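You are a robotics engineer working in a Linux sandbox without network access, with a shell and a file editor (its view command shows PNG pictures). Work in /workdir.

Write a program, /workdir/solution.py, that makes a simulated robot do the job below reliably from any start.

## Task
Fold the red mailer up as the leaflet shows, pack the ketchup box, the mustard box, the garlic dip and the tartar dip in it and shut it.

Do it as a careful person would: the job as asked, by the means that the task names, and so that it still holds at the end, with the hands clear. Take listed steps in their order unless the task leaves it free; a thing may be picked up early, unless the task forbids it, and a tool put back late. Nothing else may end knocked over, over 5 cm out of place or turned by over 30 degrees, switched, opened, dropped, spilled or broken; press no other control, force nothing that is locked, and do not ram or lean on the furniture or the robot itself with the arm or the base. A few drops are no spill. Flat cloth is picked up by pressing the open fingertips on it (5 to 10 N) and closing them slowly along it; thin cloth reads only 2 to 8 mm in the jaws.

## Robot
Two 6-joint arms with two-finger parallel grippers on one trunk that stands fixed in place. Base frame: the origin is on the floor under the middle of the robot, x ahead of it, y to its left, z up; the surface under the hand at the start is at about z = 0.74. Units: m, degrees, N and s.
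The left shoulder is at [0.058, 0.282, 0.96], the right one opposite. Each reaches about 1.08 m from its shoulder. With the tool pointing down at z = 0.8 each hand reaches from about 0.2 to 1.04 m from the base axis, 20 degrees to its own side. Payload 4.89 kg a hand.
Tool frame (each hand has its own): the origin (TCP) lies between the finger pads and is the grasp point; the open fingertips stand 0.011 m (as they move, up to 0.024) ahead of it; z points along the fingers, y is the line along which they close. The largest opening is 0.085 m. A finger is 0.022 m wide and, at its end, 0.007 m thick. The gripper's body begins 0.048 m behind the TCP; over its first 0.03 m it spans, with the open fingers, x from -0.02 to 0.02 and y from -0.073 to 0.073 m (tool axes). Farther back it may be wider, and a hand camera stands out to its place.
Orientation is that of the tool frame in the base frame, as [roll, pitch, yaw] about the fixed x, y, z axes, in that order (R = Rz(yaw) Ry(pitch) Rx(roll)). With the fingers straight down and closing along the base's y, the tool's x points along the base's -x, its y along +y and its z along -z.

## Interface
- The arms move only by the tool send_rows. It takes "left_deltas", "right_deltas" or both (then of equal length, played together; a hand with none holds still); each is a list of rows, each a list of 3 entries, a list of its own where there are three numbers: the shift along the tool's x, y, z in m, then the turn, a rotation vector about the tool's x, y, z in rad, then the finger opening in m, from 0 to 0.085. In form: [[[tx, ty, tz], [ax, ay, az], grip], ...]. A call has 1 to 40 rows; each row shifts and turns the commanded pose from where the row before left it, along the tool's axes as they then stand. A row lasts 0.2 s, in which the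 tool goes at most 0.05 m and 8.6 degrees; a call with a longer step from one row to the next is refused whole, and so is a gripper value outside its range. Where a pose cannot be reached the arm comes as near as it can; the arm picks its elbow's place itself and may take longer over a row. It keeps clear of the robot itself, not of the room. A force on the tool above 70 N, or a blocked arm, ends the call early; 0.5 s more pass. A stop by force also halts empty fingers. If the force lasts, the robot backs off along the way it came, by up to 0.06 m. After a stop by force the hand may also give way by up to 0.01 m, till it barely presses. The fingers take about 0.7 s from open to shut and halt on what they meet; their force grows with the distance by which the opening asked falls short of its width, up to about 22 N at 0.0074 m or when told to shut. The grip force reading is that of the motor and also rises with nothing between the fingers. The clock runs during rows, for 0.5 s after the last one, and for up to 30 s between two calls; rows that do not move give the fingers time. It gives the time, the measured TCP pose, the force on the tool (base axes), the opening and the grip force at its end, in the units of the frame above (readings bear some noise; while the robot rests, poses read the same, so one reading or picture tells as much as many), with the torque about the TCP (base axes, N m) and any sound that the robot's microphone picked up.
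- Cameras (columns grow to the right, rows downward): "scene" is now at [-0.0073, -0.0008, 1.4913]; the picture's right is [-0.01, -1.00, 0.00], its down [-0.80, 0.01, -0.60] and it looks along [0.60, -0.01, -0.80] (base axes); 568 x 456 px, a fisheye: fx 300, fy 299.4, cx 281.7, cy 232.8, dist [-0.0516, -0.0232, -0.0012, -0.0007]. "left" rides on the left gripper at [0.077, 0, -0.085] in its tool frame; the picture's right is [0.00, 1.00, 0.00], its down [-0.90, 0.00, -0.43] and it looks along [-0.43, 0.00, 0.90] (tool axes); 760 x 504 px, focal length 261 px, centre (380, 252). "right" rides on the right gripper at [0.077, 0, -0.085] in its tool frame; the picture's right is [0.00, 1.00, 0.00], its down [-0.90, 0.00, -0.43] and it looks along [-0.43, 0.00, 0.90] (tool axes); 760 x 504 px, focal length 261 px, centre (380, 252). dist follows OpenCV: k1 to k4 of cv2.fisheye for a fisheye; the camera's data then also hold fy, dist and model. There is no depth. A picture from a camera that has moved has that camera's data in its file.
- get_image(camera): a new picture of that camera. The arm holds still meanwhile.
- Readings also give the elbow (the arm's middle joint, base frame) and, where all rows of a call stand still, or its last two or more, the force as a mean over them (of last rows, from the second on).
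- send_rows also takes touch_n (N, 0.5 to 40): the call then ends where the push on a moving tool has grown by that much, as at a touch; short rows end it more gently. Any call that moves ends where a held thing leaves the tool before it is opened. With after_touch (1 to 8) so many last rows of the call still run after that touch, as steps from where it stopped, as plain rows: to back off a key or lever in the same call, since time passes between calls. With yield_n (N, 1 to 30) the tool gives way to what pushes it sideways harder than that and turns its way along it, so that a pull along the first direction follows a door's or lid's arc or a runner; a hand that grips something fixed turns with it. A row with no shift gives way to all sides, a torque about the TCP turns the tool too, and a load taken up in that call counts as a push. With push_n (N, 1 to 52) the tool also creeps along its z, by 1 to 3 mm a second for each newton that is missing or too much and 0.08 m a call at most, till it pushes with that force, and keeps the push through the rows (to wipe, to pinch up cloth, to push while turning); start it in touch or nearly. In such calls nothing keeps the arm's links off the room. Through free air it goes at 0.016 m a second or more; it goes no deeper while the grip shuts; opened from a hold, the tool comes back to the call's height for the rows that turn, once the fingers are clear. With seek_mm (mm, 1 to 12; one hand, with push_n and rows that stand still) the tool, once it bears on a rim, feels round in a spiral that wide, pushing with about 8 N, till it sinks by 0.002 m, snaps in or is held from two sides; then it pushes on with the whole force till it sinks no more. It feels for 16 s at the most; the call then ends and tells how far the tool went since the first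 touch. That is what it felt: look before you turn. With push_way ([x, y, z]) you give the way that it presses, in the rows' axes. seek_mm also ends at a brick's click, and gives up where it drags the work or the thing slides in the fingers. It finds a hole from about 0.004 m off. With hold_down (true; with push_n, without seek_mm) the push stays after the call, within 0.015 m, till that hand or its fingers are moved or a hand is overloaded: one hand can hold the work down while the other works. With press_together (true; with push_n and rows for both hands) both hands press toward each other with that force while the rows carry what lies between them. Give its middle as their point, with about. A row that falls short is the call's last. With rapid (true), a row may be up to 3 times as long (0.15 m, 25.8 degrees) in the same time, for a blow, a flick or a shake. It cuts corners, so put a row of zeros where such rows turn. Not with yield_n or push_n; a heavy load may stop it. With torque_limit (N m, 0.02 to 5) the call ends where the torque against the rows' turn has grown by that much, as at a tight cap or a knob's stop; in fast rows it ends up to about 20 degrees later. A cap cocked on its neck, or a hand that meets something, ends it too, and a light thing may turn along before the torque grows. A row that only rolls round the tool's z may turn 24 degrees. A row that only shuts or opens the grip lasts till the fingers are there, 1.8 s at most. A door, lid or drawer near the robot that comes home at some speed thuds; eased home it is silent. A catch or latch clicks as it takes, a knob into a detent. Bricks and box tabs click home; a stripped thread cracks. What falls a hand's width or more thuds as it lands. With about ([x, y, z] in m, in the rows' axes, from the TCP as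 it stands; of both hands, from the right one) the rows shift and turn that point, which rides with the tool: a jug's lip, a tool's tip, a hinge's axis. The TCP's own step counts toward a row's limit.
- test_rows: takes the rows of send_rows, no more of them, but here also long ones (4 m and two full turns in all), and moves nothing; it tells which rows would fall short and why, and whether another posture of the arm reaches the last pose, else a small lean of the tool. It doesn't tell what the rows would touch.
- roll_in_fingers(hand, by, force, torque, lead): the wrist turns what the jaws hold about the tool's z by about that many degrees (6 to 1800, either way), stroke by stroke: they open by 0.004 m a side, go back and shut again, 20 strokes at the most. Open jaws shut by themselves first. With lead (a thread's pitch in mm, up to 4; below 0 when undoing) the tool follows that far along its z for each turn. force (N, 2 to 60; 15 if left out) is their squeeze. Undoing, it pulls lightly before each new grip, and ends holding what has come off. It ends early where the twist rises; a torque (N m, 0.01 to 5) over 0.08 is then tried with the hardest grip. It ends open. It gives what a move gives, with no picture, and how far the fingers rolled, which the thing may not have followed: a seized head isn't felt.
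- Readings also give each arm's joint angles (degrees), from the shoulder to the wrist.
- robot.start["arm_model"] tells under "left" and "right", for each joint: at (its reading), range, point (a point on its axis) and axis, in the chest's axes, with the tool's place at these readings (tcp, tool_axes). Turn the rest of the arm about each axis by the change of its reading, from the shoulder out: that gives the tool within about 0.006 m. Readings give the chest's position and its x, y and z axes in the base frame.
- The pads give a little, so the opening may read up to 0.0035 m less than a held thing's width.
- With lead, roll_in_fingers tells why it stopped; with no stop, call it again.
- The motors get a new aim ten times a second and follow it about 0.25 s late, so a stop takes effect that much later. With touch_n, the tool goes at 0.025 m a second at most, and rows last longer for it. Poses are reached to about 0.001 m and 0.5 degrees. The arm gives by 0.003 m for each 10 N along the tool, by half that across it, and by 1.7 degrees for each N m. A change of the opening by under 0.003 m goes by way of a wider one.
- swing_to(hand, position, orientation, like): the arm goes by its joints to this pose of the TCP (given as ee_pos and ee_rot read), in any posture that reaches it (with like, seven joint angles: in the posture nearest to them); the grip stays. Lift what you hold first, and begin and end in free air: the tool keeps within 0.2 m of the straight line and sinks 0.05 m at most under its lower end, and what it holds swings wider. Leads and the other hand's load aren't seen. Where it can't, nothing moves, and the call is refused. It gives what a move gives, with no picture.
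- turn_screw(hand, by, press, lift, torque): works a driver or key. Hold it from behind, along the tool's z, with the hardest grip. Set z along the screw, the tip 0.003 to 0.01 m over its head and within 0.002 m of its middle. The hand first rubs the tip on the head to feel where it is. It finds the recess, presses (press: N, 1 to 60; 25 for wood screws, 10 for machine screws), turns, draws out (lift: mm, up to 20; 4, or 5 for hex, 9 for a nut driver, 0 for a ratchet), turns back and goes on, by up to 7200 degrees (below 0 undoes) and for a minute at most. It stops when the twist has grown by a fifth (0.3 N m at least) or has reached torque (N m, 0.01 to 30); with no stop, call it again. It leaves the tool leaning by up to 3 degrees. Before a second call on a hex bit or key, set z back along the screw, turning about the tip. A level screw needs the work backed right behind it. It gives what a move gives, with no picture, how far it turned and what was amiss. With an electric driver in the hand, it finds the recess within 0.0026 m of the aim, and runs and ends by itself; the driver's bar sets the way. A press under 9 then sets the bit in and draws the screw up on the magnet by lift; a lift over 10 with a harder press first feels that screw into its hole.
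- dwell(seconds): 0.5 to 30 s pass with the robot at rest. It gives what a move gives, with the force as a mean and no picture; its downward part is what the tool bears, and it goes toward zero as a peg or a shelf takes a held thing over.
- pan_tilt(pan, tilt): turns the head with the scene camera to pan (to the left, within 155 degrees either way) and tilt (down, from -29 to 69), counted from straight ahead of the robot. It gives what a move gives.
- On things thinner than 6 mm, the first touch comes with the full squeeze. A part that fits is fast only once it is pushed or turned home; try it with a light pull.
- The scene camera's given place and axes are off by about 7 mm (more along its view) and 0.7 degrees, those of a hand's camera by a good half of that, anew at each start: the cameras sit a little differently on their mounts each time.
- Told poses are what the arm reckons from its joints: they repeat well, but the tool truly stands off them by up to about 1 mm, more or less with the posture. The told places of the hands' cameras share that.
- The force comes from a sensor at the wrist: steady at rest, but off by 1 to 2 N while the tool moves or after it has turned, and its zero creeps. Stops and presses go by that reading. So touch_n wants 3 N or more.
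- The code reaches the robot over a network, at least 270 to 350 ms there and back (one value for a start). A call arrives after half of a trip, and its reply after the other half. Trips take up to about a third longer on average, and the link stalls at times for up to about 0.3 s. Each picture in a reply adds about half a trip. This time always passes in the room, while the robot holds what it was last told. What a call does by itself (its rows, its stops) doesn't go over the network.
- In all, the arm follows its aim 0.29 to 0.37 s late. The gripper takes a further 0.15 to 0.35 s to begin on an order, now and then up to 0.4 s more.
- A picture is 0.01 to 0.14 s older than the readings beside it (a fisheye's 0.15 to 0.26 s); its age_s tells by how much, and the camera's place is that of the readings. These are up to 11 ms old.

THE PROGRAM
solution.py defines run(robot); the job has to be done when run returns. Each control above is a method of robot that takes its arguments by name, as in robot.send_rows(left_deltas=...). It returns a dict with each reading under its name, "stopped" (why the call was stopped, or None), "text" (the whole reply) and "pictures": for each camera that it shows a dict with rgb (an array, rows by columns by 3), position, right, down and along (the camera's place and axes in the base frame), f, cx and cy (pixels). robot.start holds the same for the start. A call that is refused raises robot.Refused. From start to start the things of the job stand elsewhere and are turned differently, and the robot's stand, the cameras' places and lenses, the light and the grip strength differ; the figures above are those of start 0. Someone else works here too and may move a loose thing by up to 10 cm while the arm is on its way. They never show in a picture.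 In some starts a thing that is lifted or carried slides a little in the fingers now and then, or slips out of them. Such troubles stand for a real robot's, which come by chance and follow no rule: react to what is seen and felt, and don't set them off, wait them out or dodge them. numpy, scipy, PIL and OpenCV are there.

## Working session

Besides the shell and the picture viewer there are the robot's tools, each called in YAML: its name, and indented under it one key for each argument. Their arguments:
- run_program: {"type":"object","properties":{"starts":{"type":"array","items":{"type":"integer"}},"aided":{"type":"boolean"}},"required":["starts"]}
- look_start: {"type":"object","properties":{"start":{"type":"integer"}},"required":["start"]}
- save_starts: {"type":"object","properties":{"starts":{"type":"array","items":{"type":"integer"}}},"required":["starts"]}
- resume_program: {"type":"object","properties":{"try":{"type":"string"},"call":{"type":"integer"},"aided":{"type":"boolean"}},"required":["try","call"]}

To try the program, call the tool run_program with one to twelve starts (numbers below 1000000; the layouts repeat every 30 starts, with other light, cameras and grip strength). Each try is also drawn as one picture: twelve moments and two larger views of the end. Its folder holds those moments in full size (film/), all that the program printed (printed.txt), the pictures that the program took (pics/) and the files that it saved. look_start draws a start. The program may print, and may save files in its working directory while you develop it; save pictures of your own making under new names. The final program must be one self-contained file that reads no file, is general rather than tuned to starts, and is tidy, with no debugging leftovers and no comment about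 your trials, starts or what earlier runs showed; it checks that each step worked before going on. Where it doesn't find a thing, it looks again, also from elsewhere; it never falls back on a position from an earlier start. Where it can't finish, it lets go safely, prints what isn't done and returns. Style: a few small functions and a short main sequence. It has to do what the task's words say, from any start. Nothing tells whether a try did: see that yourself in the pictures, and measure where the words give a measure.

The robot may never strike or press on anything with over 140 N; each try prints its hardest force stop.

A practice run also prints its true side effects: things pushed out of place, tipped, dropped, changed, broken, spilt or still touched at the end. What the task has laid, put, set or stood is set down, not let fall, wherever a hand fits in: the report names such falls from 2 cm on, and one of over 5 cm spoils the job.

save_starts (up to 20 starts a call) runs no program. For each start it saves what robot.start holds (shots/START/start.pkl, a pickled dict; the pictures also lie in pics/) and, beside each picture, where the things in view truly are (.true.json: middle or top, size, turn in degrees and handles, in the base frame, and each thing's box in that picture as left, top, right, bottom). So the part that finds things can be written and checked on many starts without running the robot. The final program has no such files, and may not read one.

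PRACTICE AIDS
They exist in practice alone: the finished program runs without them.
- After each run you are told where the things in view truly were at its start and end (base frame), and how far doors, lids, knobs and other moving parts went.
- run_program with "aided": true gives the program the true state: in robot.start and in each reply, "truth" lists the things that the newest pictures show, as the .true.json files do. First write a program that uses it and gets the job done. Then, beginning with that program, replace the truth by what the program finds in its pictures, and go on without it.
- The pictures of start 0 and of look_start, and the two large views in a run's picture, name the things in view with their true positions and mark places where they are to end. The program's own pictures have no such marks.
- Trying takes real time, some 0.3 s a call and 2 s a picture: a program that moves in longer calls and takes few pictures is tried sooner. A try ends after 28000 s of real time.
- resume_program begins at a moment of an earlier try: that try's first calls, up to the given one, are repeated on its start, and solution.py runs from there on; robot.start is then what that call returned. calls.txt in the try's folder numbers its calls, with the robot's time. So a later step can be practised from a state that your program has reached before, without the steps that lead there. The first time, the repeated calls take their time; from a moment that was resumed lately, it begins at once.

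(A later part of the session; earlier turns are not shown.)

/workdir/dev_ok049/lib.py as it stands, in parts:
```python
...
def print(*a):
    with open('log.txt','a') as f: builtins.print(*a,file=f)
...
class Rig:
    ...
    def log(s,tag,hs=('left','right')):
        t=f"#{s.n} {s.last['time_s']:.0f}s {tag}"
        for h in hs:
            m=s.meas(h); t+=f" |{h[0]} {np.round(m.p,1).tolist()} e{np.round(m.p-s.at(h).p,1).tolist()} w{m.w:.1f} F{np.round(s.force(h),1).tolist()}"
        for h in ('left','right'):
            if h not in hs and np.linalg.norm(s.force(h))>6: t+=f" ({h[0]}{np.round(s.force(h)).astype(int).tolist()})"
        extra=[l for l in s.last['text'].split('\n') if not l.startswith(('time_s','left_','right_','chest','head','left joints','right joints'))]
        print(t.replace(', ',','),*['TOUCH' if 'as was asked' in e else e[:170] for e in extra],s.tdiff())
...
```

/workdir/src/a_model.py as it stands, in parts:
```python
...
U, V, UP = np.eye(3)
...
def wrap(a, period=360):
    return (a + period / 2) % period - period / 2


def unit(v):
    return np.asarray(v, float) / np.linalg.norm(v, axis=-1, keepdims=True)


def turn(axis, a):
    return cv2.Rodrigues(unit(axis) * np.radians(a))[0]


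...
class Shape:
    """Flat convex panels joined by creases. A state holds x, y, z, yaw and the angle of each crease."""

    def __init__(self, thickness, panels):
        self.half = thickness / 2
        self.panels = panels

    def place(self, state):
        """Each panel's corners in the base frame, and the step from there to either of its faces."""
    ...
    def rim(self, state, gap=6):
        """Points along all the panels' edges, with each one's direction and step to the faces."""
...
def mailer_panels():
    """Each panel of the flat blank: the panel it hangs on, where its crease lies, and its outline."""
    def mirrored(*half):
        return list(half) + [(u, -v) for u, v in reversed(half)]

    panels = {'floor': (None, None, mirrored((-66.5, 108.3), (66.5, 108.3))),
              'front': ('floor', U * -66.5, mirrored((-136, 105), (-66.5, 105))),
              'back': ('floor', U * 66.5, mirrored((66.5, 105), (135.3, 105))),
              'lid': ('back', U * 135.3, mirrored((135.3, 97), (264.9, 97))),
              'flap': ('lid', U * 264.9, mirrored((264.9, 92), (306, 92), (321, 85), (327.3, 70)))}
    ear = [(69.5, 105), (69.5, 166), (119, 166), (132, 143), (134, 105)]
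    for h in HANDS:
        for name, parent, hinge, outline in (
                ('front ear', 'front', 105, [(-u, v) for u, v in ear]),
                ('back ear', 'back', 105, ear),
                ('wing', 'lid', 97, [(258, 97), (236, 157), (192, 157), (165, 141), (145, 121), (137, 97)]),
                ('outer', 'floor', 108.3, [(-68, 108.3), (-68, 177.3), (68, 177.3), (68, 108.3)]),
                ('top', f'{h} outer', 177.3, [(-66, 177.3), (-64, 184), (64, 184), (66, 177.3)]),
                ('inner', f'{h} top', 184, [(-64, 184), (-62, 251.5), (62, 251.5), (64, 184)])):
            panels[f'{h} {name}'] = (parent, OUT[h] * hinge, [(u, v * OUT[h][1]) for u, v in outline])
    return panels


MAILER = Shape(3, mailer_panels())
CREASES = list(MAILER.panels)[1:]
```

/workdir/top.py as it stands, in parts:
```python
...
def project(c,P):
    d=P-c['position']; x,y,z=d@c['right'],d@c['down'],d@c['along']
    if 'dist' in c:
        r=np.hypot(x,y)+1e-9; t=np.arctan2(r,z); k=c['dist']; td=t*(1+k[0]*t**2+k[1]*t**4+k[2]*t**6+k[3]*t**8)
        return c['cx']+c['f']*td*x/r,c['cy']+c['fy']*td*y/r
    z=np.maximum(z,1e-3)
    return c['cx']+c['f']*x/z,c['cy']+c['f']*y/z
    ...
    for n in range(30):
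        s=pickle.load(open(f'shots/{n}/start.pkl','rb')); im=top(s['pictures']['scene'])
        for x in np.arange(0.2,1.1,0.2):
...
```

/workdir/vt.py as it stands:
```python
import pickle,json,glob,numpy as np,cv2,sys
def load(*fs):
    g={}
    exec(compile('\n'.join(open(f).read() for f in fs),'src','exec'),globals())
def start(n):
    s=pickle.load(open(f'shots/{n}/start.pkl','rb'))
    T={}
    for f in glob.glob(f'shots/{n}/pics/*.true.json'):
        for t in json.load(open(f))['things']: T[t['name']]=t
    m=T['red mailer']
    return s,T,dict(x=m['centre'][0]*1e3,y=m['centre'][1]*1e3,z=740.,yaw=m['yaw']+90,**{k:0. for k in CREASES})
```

View /workdir/pics/a.png

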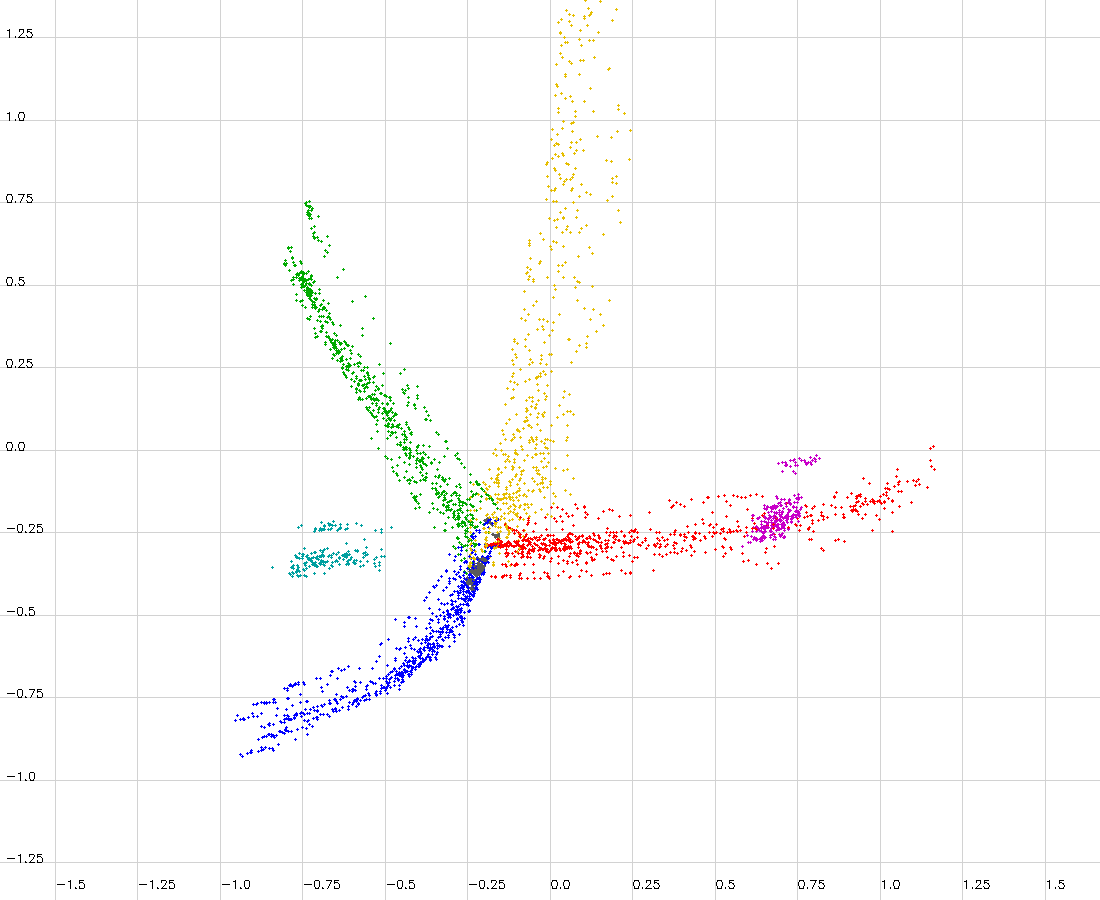

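```bash
cd /workdir && cat > src/b_see.py <<'E'


# ---------------------------------------------------------------- seeing

# Bounds of log(red / green) and log(green / blue), counted from those of the table top.
COLOURS = {'wood': [(-0.12, -0.14), (0.2, 0.3)], 'red': [(0.28, -0.6), (9, 0.3)],
           'yellow': [(-0.3, 0.35), (0.4, 9)], 'green': [(-9, -0.05), (-0.4, 9)],
           'blue': [(-9, -9), (-0.3, -0.55)]}


class View:
    """A picture with its camera. mounts holds how far each camera sits off its told place."""

    def __init__(self, name, picture, mounts):
        self.name, self.camera, self.mounts = name, picture, mounts
        self.centre = np.array(picture['position']) * 1000
        self.axes = np.column_stack([picture[k] for k in ('right', 'down', 'along')])
        rgb = cv2.GaussianBlur(np.float32(picture['rgb']), (0, 0), 0.8) + 6
        chroma = np.log(rgb[..., :2] / rgb[..., 1:])
        woody = (abs(chroma - (0.2, 0.38)) < 0.2).all(-1) & (rgb[..., 1] > 60)
        chroma -= np.median(chroma[woody], 0) if woody.mean() > 0.02 else (0.2, 0.3)
        self.colour = {k: np.minimum(chroma - low, high - chroma).min(-1) for k, (low, high) in COLOURS.items()}

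    def project(self, points, state=None):
        mount = np.array([(state or {}).get((self.name, i), self.mounts.get((self.name, i), 0.0)) for i in range(6)])
        seen = ((points - self.centre) @ self.axes - mount[:3]) @ cv2.Rodrigues(np.radians(mount[3:]))[0]
        c = self.camera
        flat = seen[..., :2] / np.maximum(seen[..., 2:], 10)
        if 'dist' in c:
            r = np.linalg.norm(flat, axis=-1, keepdims=True) + 1e-9
            flat *= np.arctan(r) * np.polyval([*c['dist'][::-1], 1], np.arctan(r) ** 2) / r
        return flat * (c['f'], c.get('fy', c['f'])) + (c['cx'], c['cy'])

    def silhouette(self, shape, state):
        mask = np.zeros(self.colour['red'].shape, np.uint8)
        for corners, step in shape.place(state):
            pixels = self.project(np.vstack([corners + step, corners - step]), state)
            cv2.fillConvexPoly(mask, cv2.convexHull(np.int32(pixels.round())), 1)
        return mask

    def contour(self, shape, state):
        """The rim's points that lie on the silhouette: their numbers, faces, pixels and outward normals."""
        points, along, step = shape.rim(state)
        pixels = self.project(points, state)
        normal = unit((self.project(points + along, state) - pixels + 1e-9)[:, ::-1] * (1, -1))
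        index = np.tile(np.arange(len(points)), 2)
        normal = np.vstack([normal, -normal])
        face = np.sign(((self.project(points + step, state) - pixels)[index] * normal).sum(1))[:, None]
        pixels = self.project(points[index] + face * step[index], state)
        beyond = pixels[:, None] + normal[:, None] * np.array([[1.5], [3], [5]])
        clear = (sample(self.silhouette(shape, state), beyond, 1) == 0).all(1)
        return index[clear], face[clear], pixels[clear], normal[clear]

    def edge_offsets(self, shape, pixels, normal, reach):
        """How far along its normal each point is from the nearest edge of the shape's colour."""
        s = np.arange(-reach, reach + 3.1, 0.5)
        line = pixels[:, None] + normal[:, None] * s[:, None]
        inside = sample(self.colour[shape.colour], line, np.nan)
        before, after = inside[:, :-6], inside[:, 1:-5]
        edge = (before > 0) & (after <= 0)
        if shape.ground:
            edge &= sample(self.colour[shape.ground], line[:, 6:], -1) > 0
        offsets = np.where(edge, s[:-6] + 0.5 * before / np.maximum(before - after, 1e-9), np.inf)
        return offsets[np.arange(len(offsets)), abs(offsets).argmin(1)]


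def sample(image, pixels, outside):
    return map_coordinates(image, [pixels[..., 1], pixels[..., 0]], order=1, cval=outside)


def fit(shape, views, state, slack, reaches=(14, 10, 7, 5, 3, 3)):
    """Moves the values named in slack, each by about so much at most, till the outline lies on the edges seen."""
    keys, sigma = list(slack), np.array(list(slack.values()), float)
    start = np.array([state.get(k, 0.0) for k in keys])
    change = np.zeros(len(keys))

    def moved(by):
        return {**state, **dict(zip(keys, start + sigma * by))}

    def outward(trial, contours):
        points, _, step = shape.rim(trial)
        return np.concatenate([(view.project(points[i] + face * step[i], trial) * normal).sum(1)
                               for view, (i, face, _, normal) in zip(views, contours)])

    for reach in reaches:
        contours = [view.contour(shape, moved(change)) for view in views]
        offsets = np.concatenate([v.edge_offsets(shape, *c[2:], reach) for v, c in zip(views, contours)])
        found = np.isfinite(offsets)
        now = outward(moved(change), contours)
        slopes = np.array([outward(moved(change + d), contours) - now for d in np.eye(len(keys)) / 100])[:, found] * 100
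        update = np.zeros(len(keys))
        for _ in range(4):
            weighted = slopes / (1 + ((offsets[found] - update @ slopes) / (reach / 4)) ** 2)
            update = np.linalg.solve(weighted @ slopes.T + np.eye(len(keys)), weighted @ offsets[found] - change)
        change += update
    return moved(change)


def agreement(shape, views, state):
    """The share of the outline in plain sight that has an edge right on it."""
    hits = in_sight = 0
    for view in views:
        _, _, pixels, normal = view.contour(shape, state)
        hit = np.isfinite(view.edge_offsets(shape, pixels, normal, 2.5))
        plain = np.maximum(view.colour[shape.colour], view.colour[shape.ground]) if shape.ground else 1 + 0 * view.colour['red']
        hits += hit.sum()
        in_sight += (hit | (np.minimum(*[sample(plain, pixels + d * normal, -1) for d in (-3, 3)]) > 0)).sum()
    return hits / (in_sight + 5)


def search(shape, views, state, span, yaws):
    """The place within span of the state's, and the turn, where the most of the shape shows its colour."""
    home = {**state, 'x': 0, 'y': 0, 'yaw': 0}
    points = np.vstack([0.85 * corners + 0.15 * corners.mean(0) + step for corners, step in shape.place(home)])
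    steps = np.arange(-span, span + 1, shape.stride)
    spots = np.array([(state['x'] + a, state['y'] + b, 0) for a in steps for b in steps])
    scores = 0
    for view in views:
        votes = cv2.GaussianBlur(np.float32(view.colour[shape.colour] > 0) - (view.colour['wood'] > 0), (0, 0), 2)
        scores += np.array([sample(votes, view.project(spots[:, None] + points @ turn(UP, a).T), 0).sum(1) for a in yaws])
    i, j = np.unravel_index(scores.argmax(), scores.shape)
    return {**state, 'x': spots[j, 0], 'y': spots[j, 1], 'yaw': wrap(yaws[i])}
E
python3 - <<'E'
import re
s=open('/workdir/src/a_model.py').read()
s=s.replace('''    def __init__(self, thickness, panels):
        self.half = thickness / 2
        self.panels = panels
''','''    def __init__(self, panels, thickness, colour, ground=None, stride=8):
        self.panels, self.half = panels, thickness / 2
        self.colour, self.ground, self.stride = colour, ground, stride
''').replace("Shape(3, mailer_panels())","Shape(mailer_panels(), 3, 'red', ground='wood', stride=16)")
open('/workdir/src/a_model.py','w').write(s)
E
cat >> vt.py <<'E'
def draw(view,shape,st,im=None):
    im=np.ascontiguousarray(view.camera['rgb'][...,::-1]) if im is None else im
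    i,f,p,n=view.contour(shape,st); o=view.edge_offsets(shape,p,n,2.5)
    for q,d in zip(p,o): cv2.circle(im,tuple(np.int32(q*4)),4,(0,255,0) if np.isfinite(d) else (255,0,0),-1,cv2.LINE_AA,2)
    return im
E
cat > /tmp/c.py <<'E'
exec(open('vt.py').read()); load('src/a_model.py','src/b_see.py'); import time
res={}
for n in range(30):
    s,T,tr=start(n); t0=time.time()
    vs=[View(k,s['pictures'][k],{}) for k in ('scene','left','right')]
    st=search(MAILER,vs[:1],{**tr,'x':550,'y':150},400,np.arange(0,360,8)); t1=time.time()
    e0=[round(st[k]-tr[k]) for k in ('x','y','yaw')]
    st=fit(MAILER,vs[:1],st,dict(x=30,y=30,yaw=10)); e1=[round(float(st[k]-tr[k]),1) for k in ('x','y','yaw')]; a1=agreement(MAILER,vs[:1],st)
    sl=dict(x=30,y=30,yaw=10); sl.update({(k,i):(4,.4)[i>2]*(1.7 if k=='scene' else 1) for k in ('scene','left','right') for i in range(6)})
    st=fit(MAILER,vs,st,sl,(20,14,10,7,5,3,3))
    print(n,e0,e1,round(a1,2),[round(float(st[k]-tr[k]),1) for k in ('x','y','yaw')],[round(float(agreement(MAILER,[v],st)),2) for v in vs],np.round([st['left',i] for i in range(6)],1),round(t1-t0,1),round(time.time()-t1,1))
    v=vs[1]; i,f,p,nn=v.contour(MAILER,st); o=v.edge_offsets(MAILER,p,nn,4); pts,al,_=MAILER.rim(st)
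    sc=abs(((v.project(pts[i]+np.cross(al[i],UP),st)-v.project(pts[i],st))*nn).sum(1))
    for a,b in zip(i,o/sc):
        if np.isfinite(b): res.setdefault(a,[]).append(b)
pts=MAILER.rim({**tr,'x':0,'y':0,'yaw':0})[0]; W=np.full((1000,1100,3),255,'u1')
for a,b in res.items():
    if len(b)>2 and (a%2==0 or abs(MAILER.rim({**tr,'x':0,'y':0,'yaw':0})[1][a][0])>.7): cv2.putText(W,'%d'%round(10*np.median(b)),(int(540-2*pts[a][1]),int(690-2*pts[a][0])),0,.38,(0,0,200) if np.median(b)>0 else (200,0,0))
cv2.imwrite('pics/a.png',W)
E
python3 /tmp/c.py
```

```text
0 [37, 109, -120] [57.7, 98.2, -122.1] 0.25 [71.5, 105.8, -124.4] [0.25, 0.1, 0.12] [ 0.  -0.  -0.3 -0.1  0.1  0.5] 1.5 0.4
1 [12, 9, 2] [17.7, 11.1, 0.5] 0.97 [-0.4, -4.5, 0.7] [0.98, 0.97, 0.88] [ 1.5  3.3  2.6 -0.2 -0.4  0.1] 1.3 0.4
2 [89, 75, -120] [117.0, 66.7, -125.5] 0.26 [118.3, 65.7, -128.7] [0.24, 0.12, 0.0] [-0.9 -0.2  0.4 -0.  -0.1 -0.1] 1.2 0.4
3 [16, 117, -106] [26.9, 108.8, -105.7] 0.25 [44.4, 106.8, -107.2] [0.26, 0.14, 0.19] [ 5.9  6.  -8.9 -0.5  0.3  0.3] 1.3 0.4
4 [98, 28, -120] [104.1, 23.3, -119.6] 0.24 [121.4, 24.8, -121.4] [0.22, 0.11, 0.11] [-0.2  0.3 -1.5 -0.1 -0.1  0.1] 1.2 0.4
5 [9, 9, -1] [7.6, 4.0, 0.3] 0.97 [3.6, -0.1, -0.0] [0.97, 0.97, 0.97] [ 0.4  2.3 -3.3  0.7  0.1  0.1] 1.4 0.4
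6 [62, -50, 126] [59.2, -60.9, 122.6] 0.17 [65.5, -63.7, 118.7] [0.23, 0.1, 0.1] [-1.4 -1.8 10.4 -0.1 -0.1 -0.3] 1.2 0.4
7 [84, 93, -102] [79.8, 84.4, -106.8] 0.25 [82.8, 89.8, -105.1] [0.28, 0.1, 0.18] [ 0.2  8.4 -7.9 -0.6  0.1  0.3] 1.3 0.4
8 [-3, 94, -117] [14.4, 107.7, -121.9] 0.23 [19.6, 119.2, -124.1] [0.24, 0.12, 0.11] [ 1.3 -1.  -1.9  0.1  0.1  0.2] 1.3 0.4
9 [83, 78, -117] [115.2, 64.4, -123.3] 0.24 [126.2, 70.2, -126.7] [0.29, 0.1, 0.16] [ 2.9 -0.4  0.3 -0.4  0.2 -0.5] 1.4 0.4
10 [30, 146, -116] [2.4, 127.3, -110.9] 0.23 [-5.0, 125.7, -110.6] [0.29, 0.13, 0.34] [-5.4 -1.8 -9.2  0.3 -0.1 -0.2] 1.2 0.4
11 [87, -47, 117] [111.8, -47.8, 119.8] 0.22 [120.5, -53.1, 125.8] [0.26, 0.12, 0.13] [ 1.5  2.4 -2.5 -0.3  0.  -0.1] 1.2 0.4
12 [25, -12, 3] [20.2, -4.2, 0.4] 0.97 [0.1, 1.1, 0.2] [0.97, 0.96, 0.91] [ 4.4  4.6  0.5  0.3 -0.4  0. ] 1.3 0.4
13 [-15, 0, 1] [-11.7, -2.5, 0.2] 0.96 [-3.5, 3.8, -0.6] [0.96, 0.9, 0.77] [-1.2  0.7 -4.3  0.2  0.5  0.1] 1.2 0.4
14 [20, 17, -2] [9.1, 17.0, 0.4] 0.97 [-2.3, 5.3, 0.1] [0.98, 0.96, 0.96] [ 0.6  3.5 -4.3  0.3  0.3 -0.3] 1.3 0.4
15 [10, 14, 0] [3.7, 9.1, 1.0] 0.97 [-2.2, 1.8, 0.3] [0.97, 0.96, 0.97] [-1.7 -1.4  4.8 -0.3  0.  -0.1] 1.3 0.4
16 [103, -45, 117] [121.4, -26.1, 117.7] 0.23 [112.4, -19.0, 118.6] [0.21, 0.11, 0.1] [ 2.   0.6 -1.8 -0.1  0.2  0. ] 1.2 0.4
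17 [14, 11, -2] [6.9, 7.4, 0.7] 0.96 [-1.8, -0.2, 0.7] [0.97, 0.96, 0.94] [ 2.1  1.3 -0.8  0.1  0.3 -0.1] 1.2 0.4
18 [68, -84, 118] [92.3, -73.8, 121.4] 0.24 [108.8, -70.8, 125.1] [0.26, 0.12, 0.12] [ 2.5  3.  -3.5 -0.4  0.1  0.1] 1.1 0.4
19 [3, 25, 0] [3.3, 19.1, 0.7] 0.97 [-1.0, 2.8, -0.0] [0.97, 0.98, 0.96] [-1.7 -2.4 -2.1  0.4  0.4  0.4] 1.1 0.4
20 [5, 10, 2] [5.2, 14.1, -0.0] 0.97 [-0.5, 1.3, -0.7] [0.97, 0.97, 0.91] [ 1.2  2.2  3.2  0.6 -0.3  0.1] 1.1 0.4
21 [76, 78, -104] [86.2, 62.2, -106.9] 0.28 [103.2, 69.8, -106.9] [0.3, 0.14, 0.17] [ 6.1  3.2 -7.9 -0.3  0.3  0.1] 1.3 0.4
22 [50, 143, -117] [24.6, 136.9, -112.9] 0.24 [16.2, 130.6, -111.5] [0.24, 0.16, 0.23] [ 0.5  0.5  0.1 -0.   0.1 -0.2] 1.2 0.4
23 [94, -41, 122] [122.8, -29.4, 126.2] 0.25 [137.7, -29.6, 127.2] [0.27, 0.12, 0.05] [ 1.7  3.  -7.7 -0.   0.   0. ] 1.3 0.4
24 [72, 113, -120] [113.1, 111.4, -124.9] 0.31 [100.2, 97.2, -127.1] [0.28, 0.13, 0.08] [ 1.2  2.4 -6.   0.   0.1  0.1] 1.3 0.4
25 [-1, 5, 1] [3.6, 9.4, 0.7] 0.98 [0.5, -2.3, -0.2] [0.98, 0.94, 0.87] [-2.9  1.7  4.9 -0.1  0.6  0.1] 1.2 0.4
26 [94, -111, 117] [89.3, -111.4, 115.6] 0.2 [86.5, -111.4, 114.2] [0.13, 0.1, 0.12] [  2.6   5.1 -10.4  -0.3   0.1  -0.2] 1.3 0.4
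27 [76, -43, 133] [57.4, -25.9, 127.0] 0.38 [55.0, -20.6, 126.6] [0.38, 0.24, 0.0] [-0.1 -1.4  3.7 -0.1 -0.2  0.1] 1.2 0.4
28 [-20, 123, -253] [-30.7, 124.2, -251.5] 0.25 [-10.9, 117.7, -253.0] [0.27, 0.15, 0.23] [ 2.8  1.8 -2.1 -0.1  0.3  0.1] 1.2 0.4
29 [136, -27, 119] [131.7, 15.3, 126.2] 0.3 [138.1, 17.7, 128.4] [0.31, 0.16, 0.19] [-0.7 -1.2  0.3  0.4  0.1 -0.1] 1.2 0.4
```

View /workdir/pics/a.png

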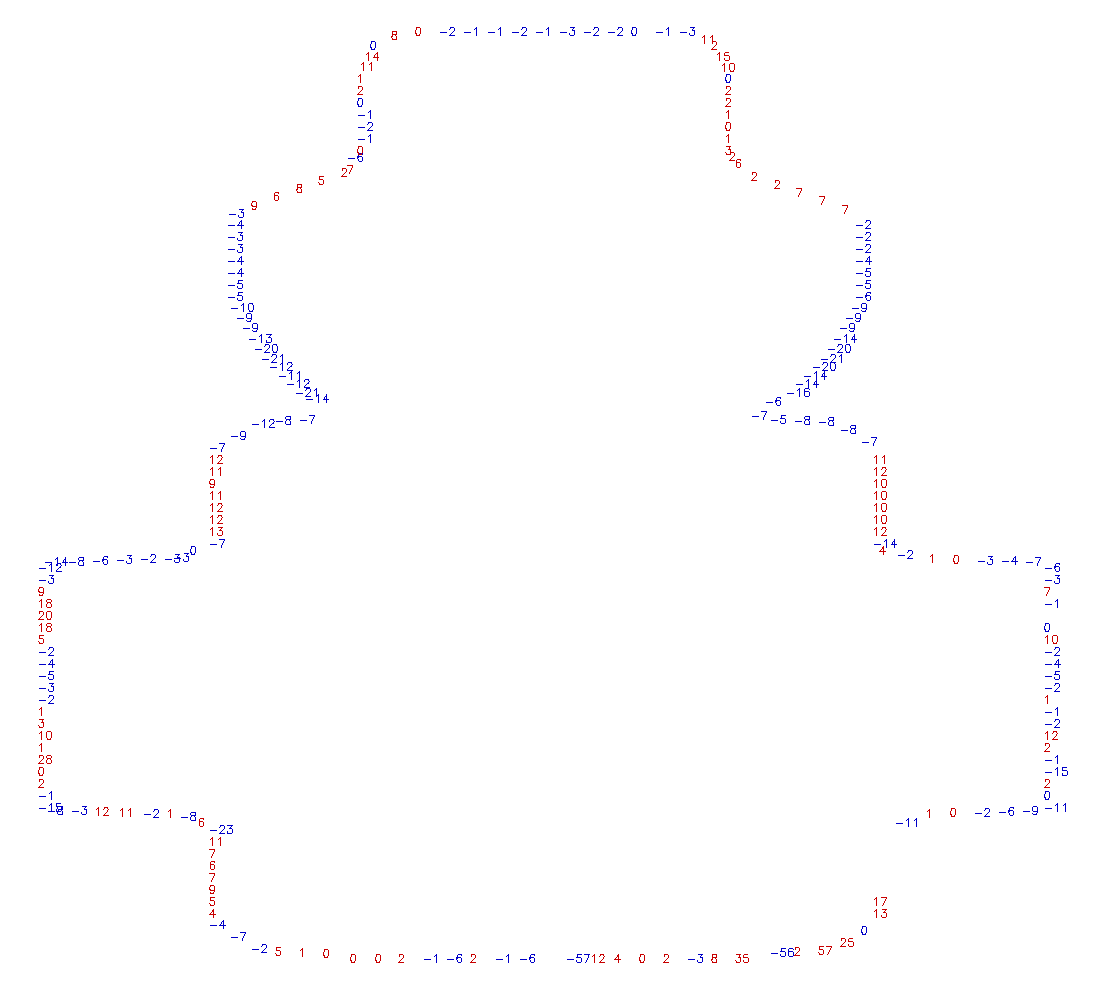

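```bash
cd /workdir && python3 - <<'E'
s=open('src/a_model.py').read()
s=s.replace("ear = [(69.5, 105), (69.5, 166), (119, 166), (132, 143), (134, 105)]","ear = [(69.5, 105), (69.5, 167), (118, 167), (131, 143), (133.5, 105)]")
s=s.replace("[(258, 97), (236, 157), (192, 157), (165, 141), (145, 121), (137, 97)]","[(258, 97), (237, 156.5), (192, 156.5), (166, 140), (147, 120), (138, 97)]")
s=s.replace("(321, 85)","(321.5, 86)")
open('src/a_model.py','w').write(s)
s=open('src/b_see.py').read()
i=s.index('def search')
s=s[:i]+'''def overlap(shape, views, state):
    """Pixels of the shape's colour within its silhouette, less those of bare table."""
    return sum(cv2.sumElems(view.votes[shape.colour] * view.silhouette(shape, state))[0] for view in views)


def search(shape, views, state, span, yaws):
    """The best of the turns, each at the place within span where the most of the shape shows its colour."""
    home = {**state, 'x': 0, 'y': 0, 'yaw': 0}
    points = np.vstack([0.88 * corners + 0.12 * corners.mean(0) + step for corners, step in shape.place(home)])
    steps = np.arange(-span, span + 1, shape.stride)
    spots = np.array([(state['x'] + a, state['y'] + b, 0) for a in steps for b in steps])
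    votes = [cv2.GaussianBlur(view.votes[shape.colour], (0, 0), 2) for view in views]
    best = []
    for yaw in yaws:
        placed = spots[:, None] + points @ turn(UP, yaw).T
        x, y, _ = spots[sum(sample(v, view.project(placed), 0).sum(1) for view, v in zip(views, votes)).argmax()]
        best.append({**state, 'x': x, 'y': y, 'yaw': wrap(yaw)})
    return max(best, key=lambda trial: overlap(shape, views, trial))
'''
s=s.replace("in COLOURS.items()}\n","in COLOURS.items()}\n        self.votes = {k: np.float32(c > 0) - (self.colour['wood'] > 0) for k, c in self.colour.items()}\n")
open('src/b_see.py','w').write(s)
E
python3 /tmp/c.py | cut -c1-90
```

```text
0 [5, -3, 0] [-4.3, 5.2, -1.1] 0.96 [-2.4, 2.6, -1.1] [0.97, 0.96, 0.88] [-1.3  1.4  0.3  
1 [12, 9, 2] [17.7, 11.4, 0.5] 0.97 [-1.3, -3.6, 0.6] [0.98, 0.96, 0.94] [-0.2  4.2  3.   
2 [9, 11, 0] [3.9, 9.9, -0.5] 0.97 [-3.9, -0.0, -0.4] [0.97, 0.95, 0.5] [-1.4  0.9  9.8  0
3 [-16, 5, -2] [-10.0, -1.7, 0.8] 0.97 [-2.9, -1.5, 0.3] [0.97, 0.97, 0.96] [ 3.   1.1  0.
4 [2, -4, 0] [0.3, -2.6, -0.3] 0.96 [0.5, -0.1, 0.3] [0.97, 0.96, 0.89] [-0.5  1.3  0.3  0
5 [9, 9, -1] [7.4, 4.3, 0.2] 0.97 [4.1, -0.2, -0.1] [0.97, 0.97, 0.95] [-0.6  1.9 -3.3  0.
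6 [-34, -18, 14] [-13.8, -4.4, 0.2] 0.96 [-1.1, 1.7, 0.2] [0.98, 0.97, 0.96] [ 0.9  2.   0
7 [4, -3, 2] [-3.1, 6.1, -0.3] 0.97 [-1.7, -1.0, -0.3] [0.98, 0.97, 0.88] [ 0.9 -0.8 -0.  
8 [13, -18, 3] [3.4, -11.1, -0.5] 0.98 [2.4, -2.7, -0.6] [0.98, 0.97, 0.96] [  2.    0.3 -
9 [19, -18, 3] [9.9, -2.5, 0.2] 0.97 [-1.5, 2.1, -0.3] [0.97, 0.96, 0.94] [ 4.1  1.9  1.  
10 [-2, 18, -4] [8.7, -0.1, -1.1] 0.96 [4.3, -1.0, -0.3] [0.98, 0.96, 0.79] [ 3.8  3.7 -4.
11 [7, 17, -3] [11.7, 11.4, 0.5] 0.98 [-3.3, -1.4, 0.2] [0.98, 0.96, 0.85] [ 1.4  0.2 -4.1
12 [25, -12, 3] [20.2, -4.0, 0.4] 0.98 [0.3, 1.1, 0.2] [0.97, 0.95, 0.91] [ 4.7  4.2  0.4 
13 [-15, 0, 1] [-11.4, -2.4, 0.2] 0.96 [-2.4, 1.2, -0.4] [0.97, 0.94, 0.76] [ 0.4  0.9 -4.
14 [20, 17, -2] [8.9, 16.6, 0.5] 0.98 [-3.1, 5.4, 0.1] [0.98, 0.96, 0.98] [ 1.   3.3 -4.6 
15 [10, 14, 0] [3.5, 9.3, 1.0] 0.97 [-2.4, 0.9, 0.4] [0.97, 0.95, 0.96] [-1.7 -1.   4.8 -0
16 [7, -13, -3] [3.1, -9.9, -1.2] 0.97 [1.8, 1.7, -0.6] [0.98, 0.97, 0.87] [ 3.8  0.2  0.4
17 [14, 11, -2] [7.0, 7.8, 0.7] 0.96 [-2.4, -0.0, 0.7] [0.97, 0.96, 0.95] [ 2.5  0.4 -1.3 
18 [4, 12, -2] [1.8, 0.6, -0.3] 0.97 [0.6, -1.2, -0.7] [0.97, 0.96, 0.94] [ 1.   4.4 -5.6 
19 [3, 25, 0] [3.0, 19.1, 0.8] 0.98 [-0.9, 1.7, 0.0] [0.97, 0.98, 0.96] [-1.4 -2.3 -1.5  0
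20 [5, 10, 2] [5.0, 14.1, -0.0] 0.97 [-1.5, 0.8, -0.7] [0.97, 0.97, 0.91] [ 2.   2.6  3.3 
21 [-4, -2, 0] [-10.4, -3.2, 0.0] 0.97 [0.8, 3.7, -0.2] [0.97, 0.95, 0.93] [-1.6  0.1  3.3
22 [2, -1, 3] [-3.4, 6.0, 0.0] 0.97 [-1.2, 5.4, -0.3] [0.97, 0.95, 0.93] [ 0.3  3.9 -5.1  
23 [-2, -9, 2] [-3.4, -2.1, -0.2] 0.98 [-0.7, -1.0, -0.4] [0.98, 0.97, 0.84] [ 2.1  4.2 -6
24 [24, 17, 0] [15.9, 22.8, -0.6] 0.98 [2.0, 0.5, 0.0] [0.98, 0.96, 0.89] [ 5.7  3.5 -1.  
25 [-1, 5, 1] [3.5, 9.5, 0.7] 0.98 [0.2, -2.0, -0.2] [0.98, 0.94, 0.87] [-1.9  2.1  4.4 -0
26 [-2, 17, -3] [-0.6, 5.7, 0.8] 0.98 [-4.4, 0.5, 0.5] [0.97, 0.95, 0.91] [-0.2  2.  -1.  
27 [-20, -27, 13] [2.4, -1.8, -1.0] 0.95 [-1.6, -1.2, -0.6] [0.97, 0.96, 0.76] [ 1.1  4.1 
28 [-4, 11, 3] [-8.0, 8.4, 1.6] 0.97 [1.4, 0.6, 0.7] [0.98, 0.95, 0.93] [ 1.4  0.6 -3.1 -0
29 [8, 5, -1] [4.6, -0.8, -0.1] 0.97 [-2.2, 4.0, -0.3] [0.98, 0.97, 0.95] [ 0.6 -1.   3.7 
```

```bash
cd /workdir && for r in 022 025 027; do echo "== $r"; sed -n '/^def main/,$p' runs/${r}_start9/solution.py; cat runs/${r}_start9/log.txt | sed -E 's/ e\[[^]]*\]//; s/ w[0-9.]+//' | cut -c1-170; done
```

```text
== 022
def main(g):
    g.pic('scene'); g.true_frame(g.seen)
    back_wall(g)
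#1 pic scene M=(483,184,742,-85,0) TF=48
#2 29s  |r [-29.6,-9.6,9.0] F[-1.8,-0.5,2.6] 
#3 31s press |r [-29.6,-9.4,5.8] F[-5.0,-4.4,23.7] M=(483,184,741,-85,0)
#4 40s  |l [6.3,79.8,185.9] F[1.4,0.1,2.4] BW=80 L=42 TF=54
#5 46s  |l [259.6,49.2,19.6] F[4.3,0.1,0.8] BW=27 L=16 TF=48
#6 pic scene 
#7 50s  |l [76.4,49.4,56.0] F[7.5,0.7,-1.1] BW=87 L=19 TF=47
#8 pic scene 
#9 53s  |l [24.5,49.3,36.9] F[14.4,2.5,15.3] BW=141 L=-23 LBE=-12 RBE=-12 TF=34
#10 pic scene BW=142 L=-24 LBE=-14
#11 55s  |l [19.3,49.4,29.5] F[13.3,3.2,36.6] BW=151 L=-39 LBE=-38 TF=37
#12 pic scene BW=155 L=-46 LBE=-54 RBE=-54 TF=38
#13 60s  |l [199.6,49.6,120.0] F[3.3,0.5,0.9] BW=81 L=-21 LBE=-32 RBE=-32
#14 pic scene 
== 025
def main(g):
    g.pic('scene'); g.true_frame(g.seen)
    front_wall(g); g.pic('left')
#1 pic scene BW=81 L=-21 LBE=-32 M=(483,184,742,-85,0) RBE=-32
#2 75s  |l [19.4,19.6,4.2] F[-6.3,-0.6,37.9] M=(483,184,741,-85,0)
#3 77s table |r [-152.5,-21.4,-0.1] F[-0.9,-1.1,5.4] (l[-6,0,37]) 
#4 78s bite |r [-146.2,-22.1,0.2] F[-11.7,-0.1,5.6] (l[-5,0,37]) 
#5 80s bite |r [-145.9,-22.3,0.2] F[-12.7,-0.3,5.4] (l[-4,0,36]) M=(484,184,741,-85,0)
#6 81s 2 |r [-145.9,-22.3,0.6] F[-9.4,-1.4,-0.5] (l[-4,0,37]) 
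#7 82s 5 |r [-145.7,-22.4,4.5] F[-9.3,-1.2,-0.9] (l[-4,0,36]) FW=4
#8 83s 10 |r [-144.5,-22.5,9.9] F[-9.9,-1.8,-1.3] (l[-3,0,36]) FW=8
#9 84s 15 |r [-143.6,-22.6,14.2] F[-9.9,-2.0,-2.1] (l[-3,-1,36]) FW=12
#10 85s 20 |r [-141.9,-22.9,19.2] F[-9.9,-1.9,-2.0] (l[-3,-1,36]) FW=16 M=(485,184,741,-85,0)
#11 87s 25 |r [-139.8,-23.0,24.9] F[-11.2,-1.7,-0.4] (l[-1,-1,36]) FW=21
#12 88s 30 |r [-137.5,-23.0,30.7] F[-10.9,-3.0,0.2] (l[-2,-1,36]) FW=26
#13 89s 40 |r [-131.1,-22.9,41.0] F[-15.1,-2.7,5.0] (l[-1,-1,35]) FW=36
#14 90s 50 |r [-123.8,-22.9,49.8] F[-15.4,-3.6,9.7] (l[0,-1,35]) FW=46
#15 92s 60 |r [-113.7,-22.5,58.0] F[-13.3,-4.8,13.2] (l[-1,-1,35]) FW=56 M=(485,185,741,-85,0)
#16 93s 70 |r [-102.5,-22.6,64.1] F[-10.9,-5.6,15.7] (l[0,0,35]) FW=67 LBE=-31
#17 95s 80 |r [-90.7,-22.5,67.9] F[-7.8,-5.7,18.0] (l[0,0,35]) FW=78 RBE=-31
#18 96s 90 |r [-79.5,-22.4,69.6] F[-4.6,-4.4,17.9] (l[0,0,35]) FW=87
#19 98s  |r [-147.8,-22.2,85.9] F[0.6,-0.2,0.3] (l[-1,0,35]) FW=42
#20 pic left 
#21 100s  |r [-104.3,-60.2,43.1] F[-1.4,0.3,0.0] (l[-1,-1,36]) FW=63
#22 103s  |r [-38.3,-59.8,50.5] F[-3.7,-1.0,1.0] (l[-1,-1,36]) FW=127
#23 106s  |r [-110.2,-60.2,37.5] F[0.8,0.0,0.9] (l[-1,-1,36]) FW=64
#24 108s  |r [-38.1,-60.2,50.9] F[-3.5,-0.6,0.9] (l[-1,-1,36]) FW=127
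#25 111s  |r [-110.5,-60.5,36.6] F[0.4,-0.6,0.2] (l[-1,0,36]) FW=68
#26 114s  |r [-29.9,-60.1,44.1] F[-5.5,1.1,2.5] (l[0,0,36]) FW=136 LFE=-3 RFE=-3
#27 116s  |r [-110.1,-60.6,37.4] F[0.2,-0.2,1.0] (l[-1,0,36]) FW=73 LFE=-1 RFE=-1
#28 119s  |r [-25.2,-60.0,37.1] F[-12.3,-0.3,7.7] (l[1,0,35]) FW=144 LFE=-16 M=(486,185,741,-85,0) RFE=-16
#29 122s  |r [-109.9,-60.0,36.6] F[0.2,-0.4,0.9] (l[0,0,36]) FW=78 LFE=-6 RFE=-6
#30 125s  |r [-20.0,-59.7,31.5] F[-15.3,-2.2,16.9] (l[2,0,36]) FW=150 LFE=-34 RFE=-34
#31 129s  |r [-110.0,-60.4,37.3] F[0.6,-0.5,1.0] (l[1,0,36]) FW=83 LFE=-24 RFE=-24
#32 132s  |r [-14.5,-59.9,20.4] F[-10.9,-3.0,16.4] (l[2,-1,34]) FW=161 LFE=-77 M=(486,185,741,-84,0) RFE=-77
#33 135s  |r [-110.4,-60.3,36.7] F[0.4,-0.4,0.8] (l[0,0,36]) FW=88 LFE=-37 RFE=-37
#34 pic left 
== 027
def main(g):
    g.pic('scene'); g.true_frame(g.seen)
    g.move(right=g.at('right')+[-10,0,70])
    ear(g,'right',-1); ear(g,'right',1); g.pic('scene')
    g.move(left=[g.at('left')+[0,0,110],P([0,210,100],leaning(V,50,-U))])
    hold_floor(g,'right')
    ear(g,'left',-1); ear(g,'left',1); g.pic('scene'); g.true_frame(g.seen)
    side_wall(g,'left')
#1 pic scene BW=81 FW=88 L=-21 LFE=-37 M=(486,185,741,-84,0) RBE=-31 RFE=-37
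#2 138s  |r [-123.4,-60.8,106.9] F[0.4,-0.0,0.2] (l[0,0,35]) 
#3 144s  |r [-22.8,-110.3,15.3] F[-0.3,-2.5,-0.8] (l[1,-2,36]) RFE=94
#4 146s  |r [-42.9,-66.6,15.2] F[0.3,-1.6,-1.1] (l[1,0,36]) FW=83 RFE=162
#5 149s  |r [-26.7,-153.5,85.5] F[-0.5,-1.0,-1.0] (l[0,0,36]) FW=82 RFE=83
#6 154s  |r [24.1,-109.8,15.9] F[0.1,-2.0,-0.8] (l[1,2,35]) RBE=94
#7 156s  |r [43.9,-66.7,16.4] F[-1.1,-1.2,0.2] (l[1,0,36]) RBE=162
#8 158s  |r [27.9,-153.2,86.4] F[-0.3,-1.0,-0.5] (l[3,0,35]) RBE=84
#9 pic scene 
#10 162s  |l [-1.9,208.0,102.0] F[0.6,0.6,0.5] M=(485,184,742,-84,0)
#11 167s hold |r [1.2,-49.8,4.1] F[-7.9,-5.0,23.8] M=(485,184,741,-84,0)
#12 171s  |l [-26.1,109.5,17.1] F[0.9,1.5,0.0] (r[-7,-4,23]) FW=86 LFE=93 M=(485,185,741,-84,0)
#13 173s  |l [-46.0,66.6,17.0] F[1.0,1.2,0.8] (r[-8,-5,24]) FW=81 LFE=163
#14 176s  |l [-29.6,152.0,87.7] F[1.0,0.6,1.1] (r[-8,-5,24]) LFE=85
#15 181s  |l [21.1,109.1,17.1] F[0.8,1.0,0.8] (r[-7,-4,24]) 
#16 184s  |l [41.4,66.3,16.1] F[-0.2,-0.1,1.4] (r[-7,-5,24]) BW=69
#17 186s  |l [25.3,151.7,87.8] F[0.4,-0.1,0.8] (r[-7,-5,24]) 
#18 pic scene LBE=84
#19 191s table |l [-1.9,268.0,1.4] F[4.4,-0.9,1.6] (r[-7,-4,25]) M=(486,185,741,-84,0)
#20 193s bite |l [-1.3,258.5,4.5] F[4.4,-0.7,1.2] (r[-7,-4,24]) 
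#21 194s bite |l [-1.7,255.1,4.4] F[4.2,-0.7,1.1] (r[-7,-4,25]) 
#22 196s bite |l [-1.9,251.8,4.6] F[4.4,-1.1,1.0] (r[-6,-4,24]) 
#23 197s bite |l [-1.8,247.3,4.4] F[4.2,-0.7,1.2] (r[-6,-4,24]) 
#24 198s bite |l [-1.6,243.3,4.1] F[4.4,-1.3,1.3] (r[-6,-4,24]) 
#25 202s lift |l [-2.0,192.8,50.2] F[4.1,-0.7,1.1] (r[-6,-4,23]) 
#26 206s  |l [-1.6,264.2,63.2] F[0.0,0.3,0.5] (r[-6,-4,24]) 
#27 pic scene 
#28 210s  |l [-1.3,170.2,86.0] F[-0.2,0.5,1.4] (r[-5,-4,23]) 
#29 212s  |l [-1.5,135.1,105.3] F[0.3,0.6,1.1] (r[-6,-4,23]) 
#30 214s  |l [-1.9,93.9,92.6] F[0.8,-0.1,1.0] (r[-6,-4,24]) 
#31 pic left 
#32 217s  |l [-1.7,90.6,56.5] F[0.3,0.3,0.8] (r[-6,-4,24]) 
#33 218s  |l [-1.9,95.0,39.1] F[0.3,0.4,0.0] (r[-6,-4,24]) LFE=87
#34 pic left LFE=86
#35 221s  |l [-1.9,104.6,30.8] F[1.4,0.3,0.4] (r[-5,-4,23]) LFE=87
#36 222s  |l [-2.3,104.5,30.3] F[-0.8,0.8,0.3] (r[-5,-4,23]) LFE=90
#37 pic left 
```

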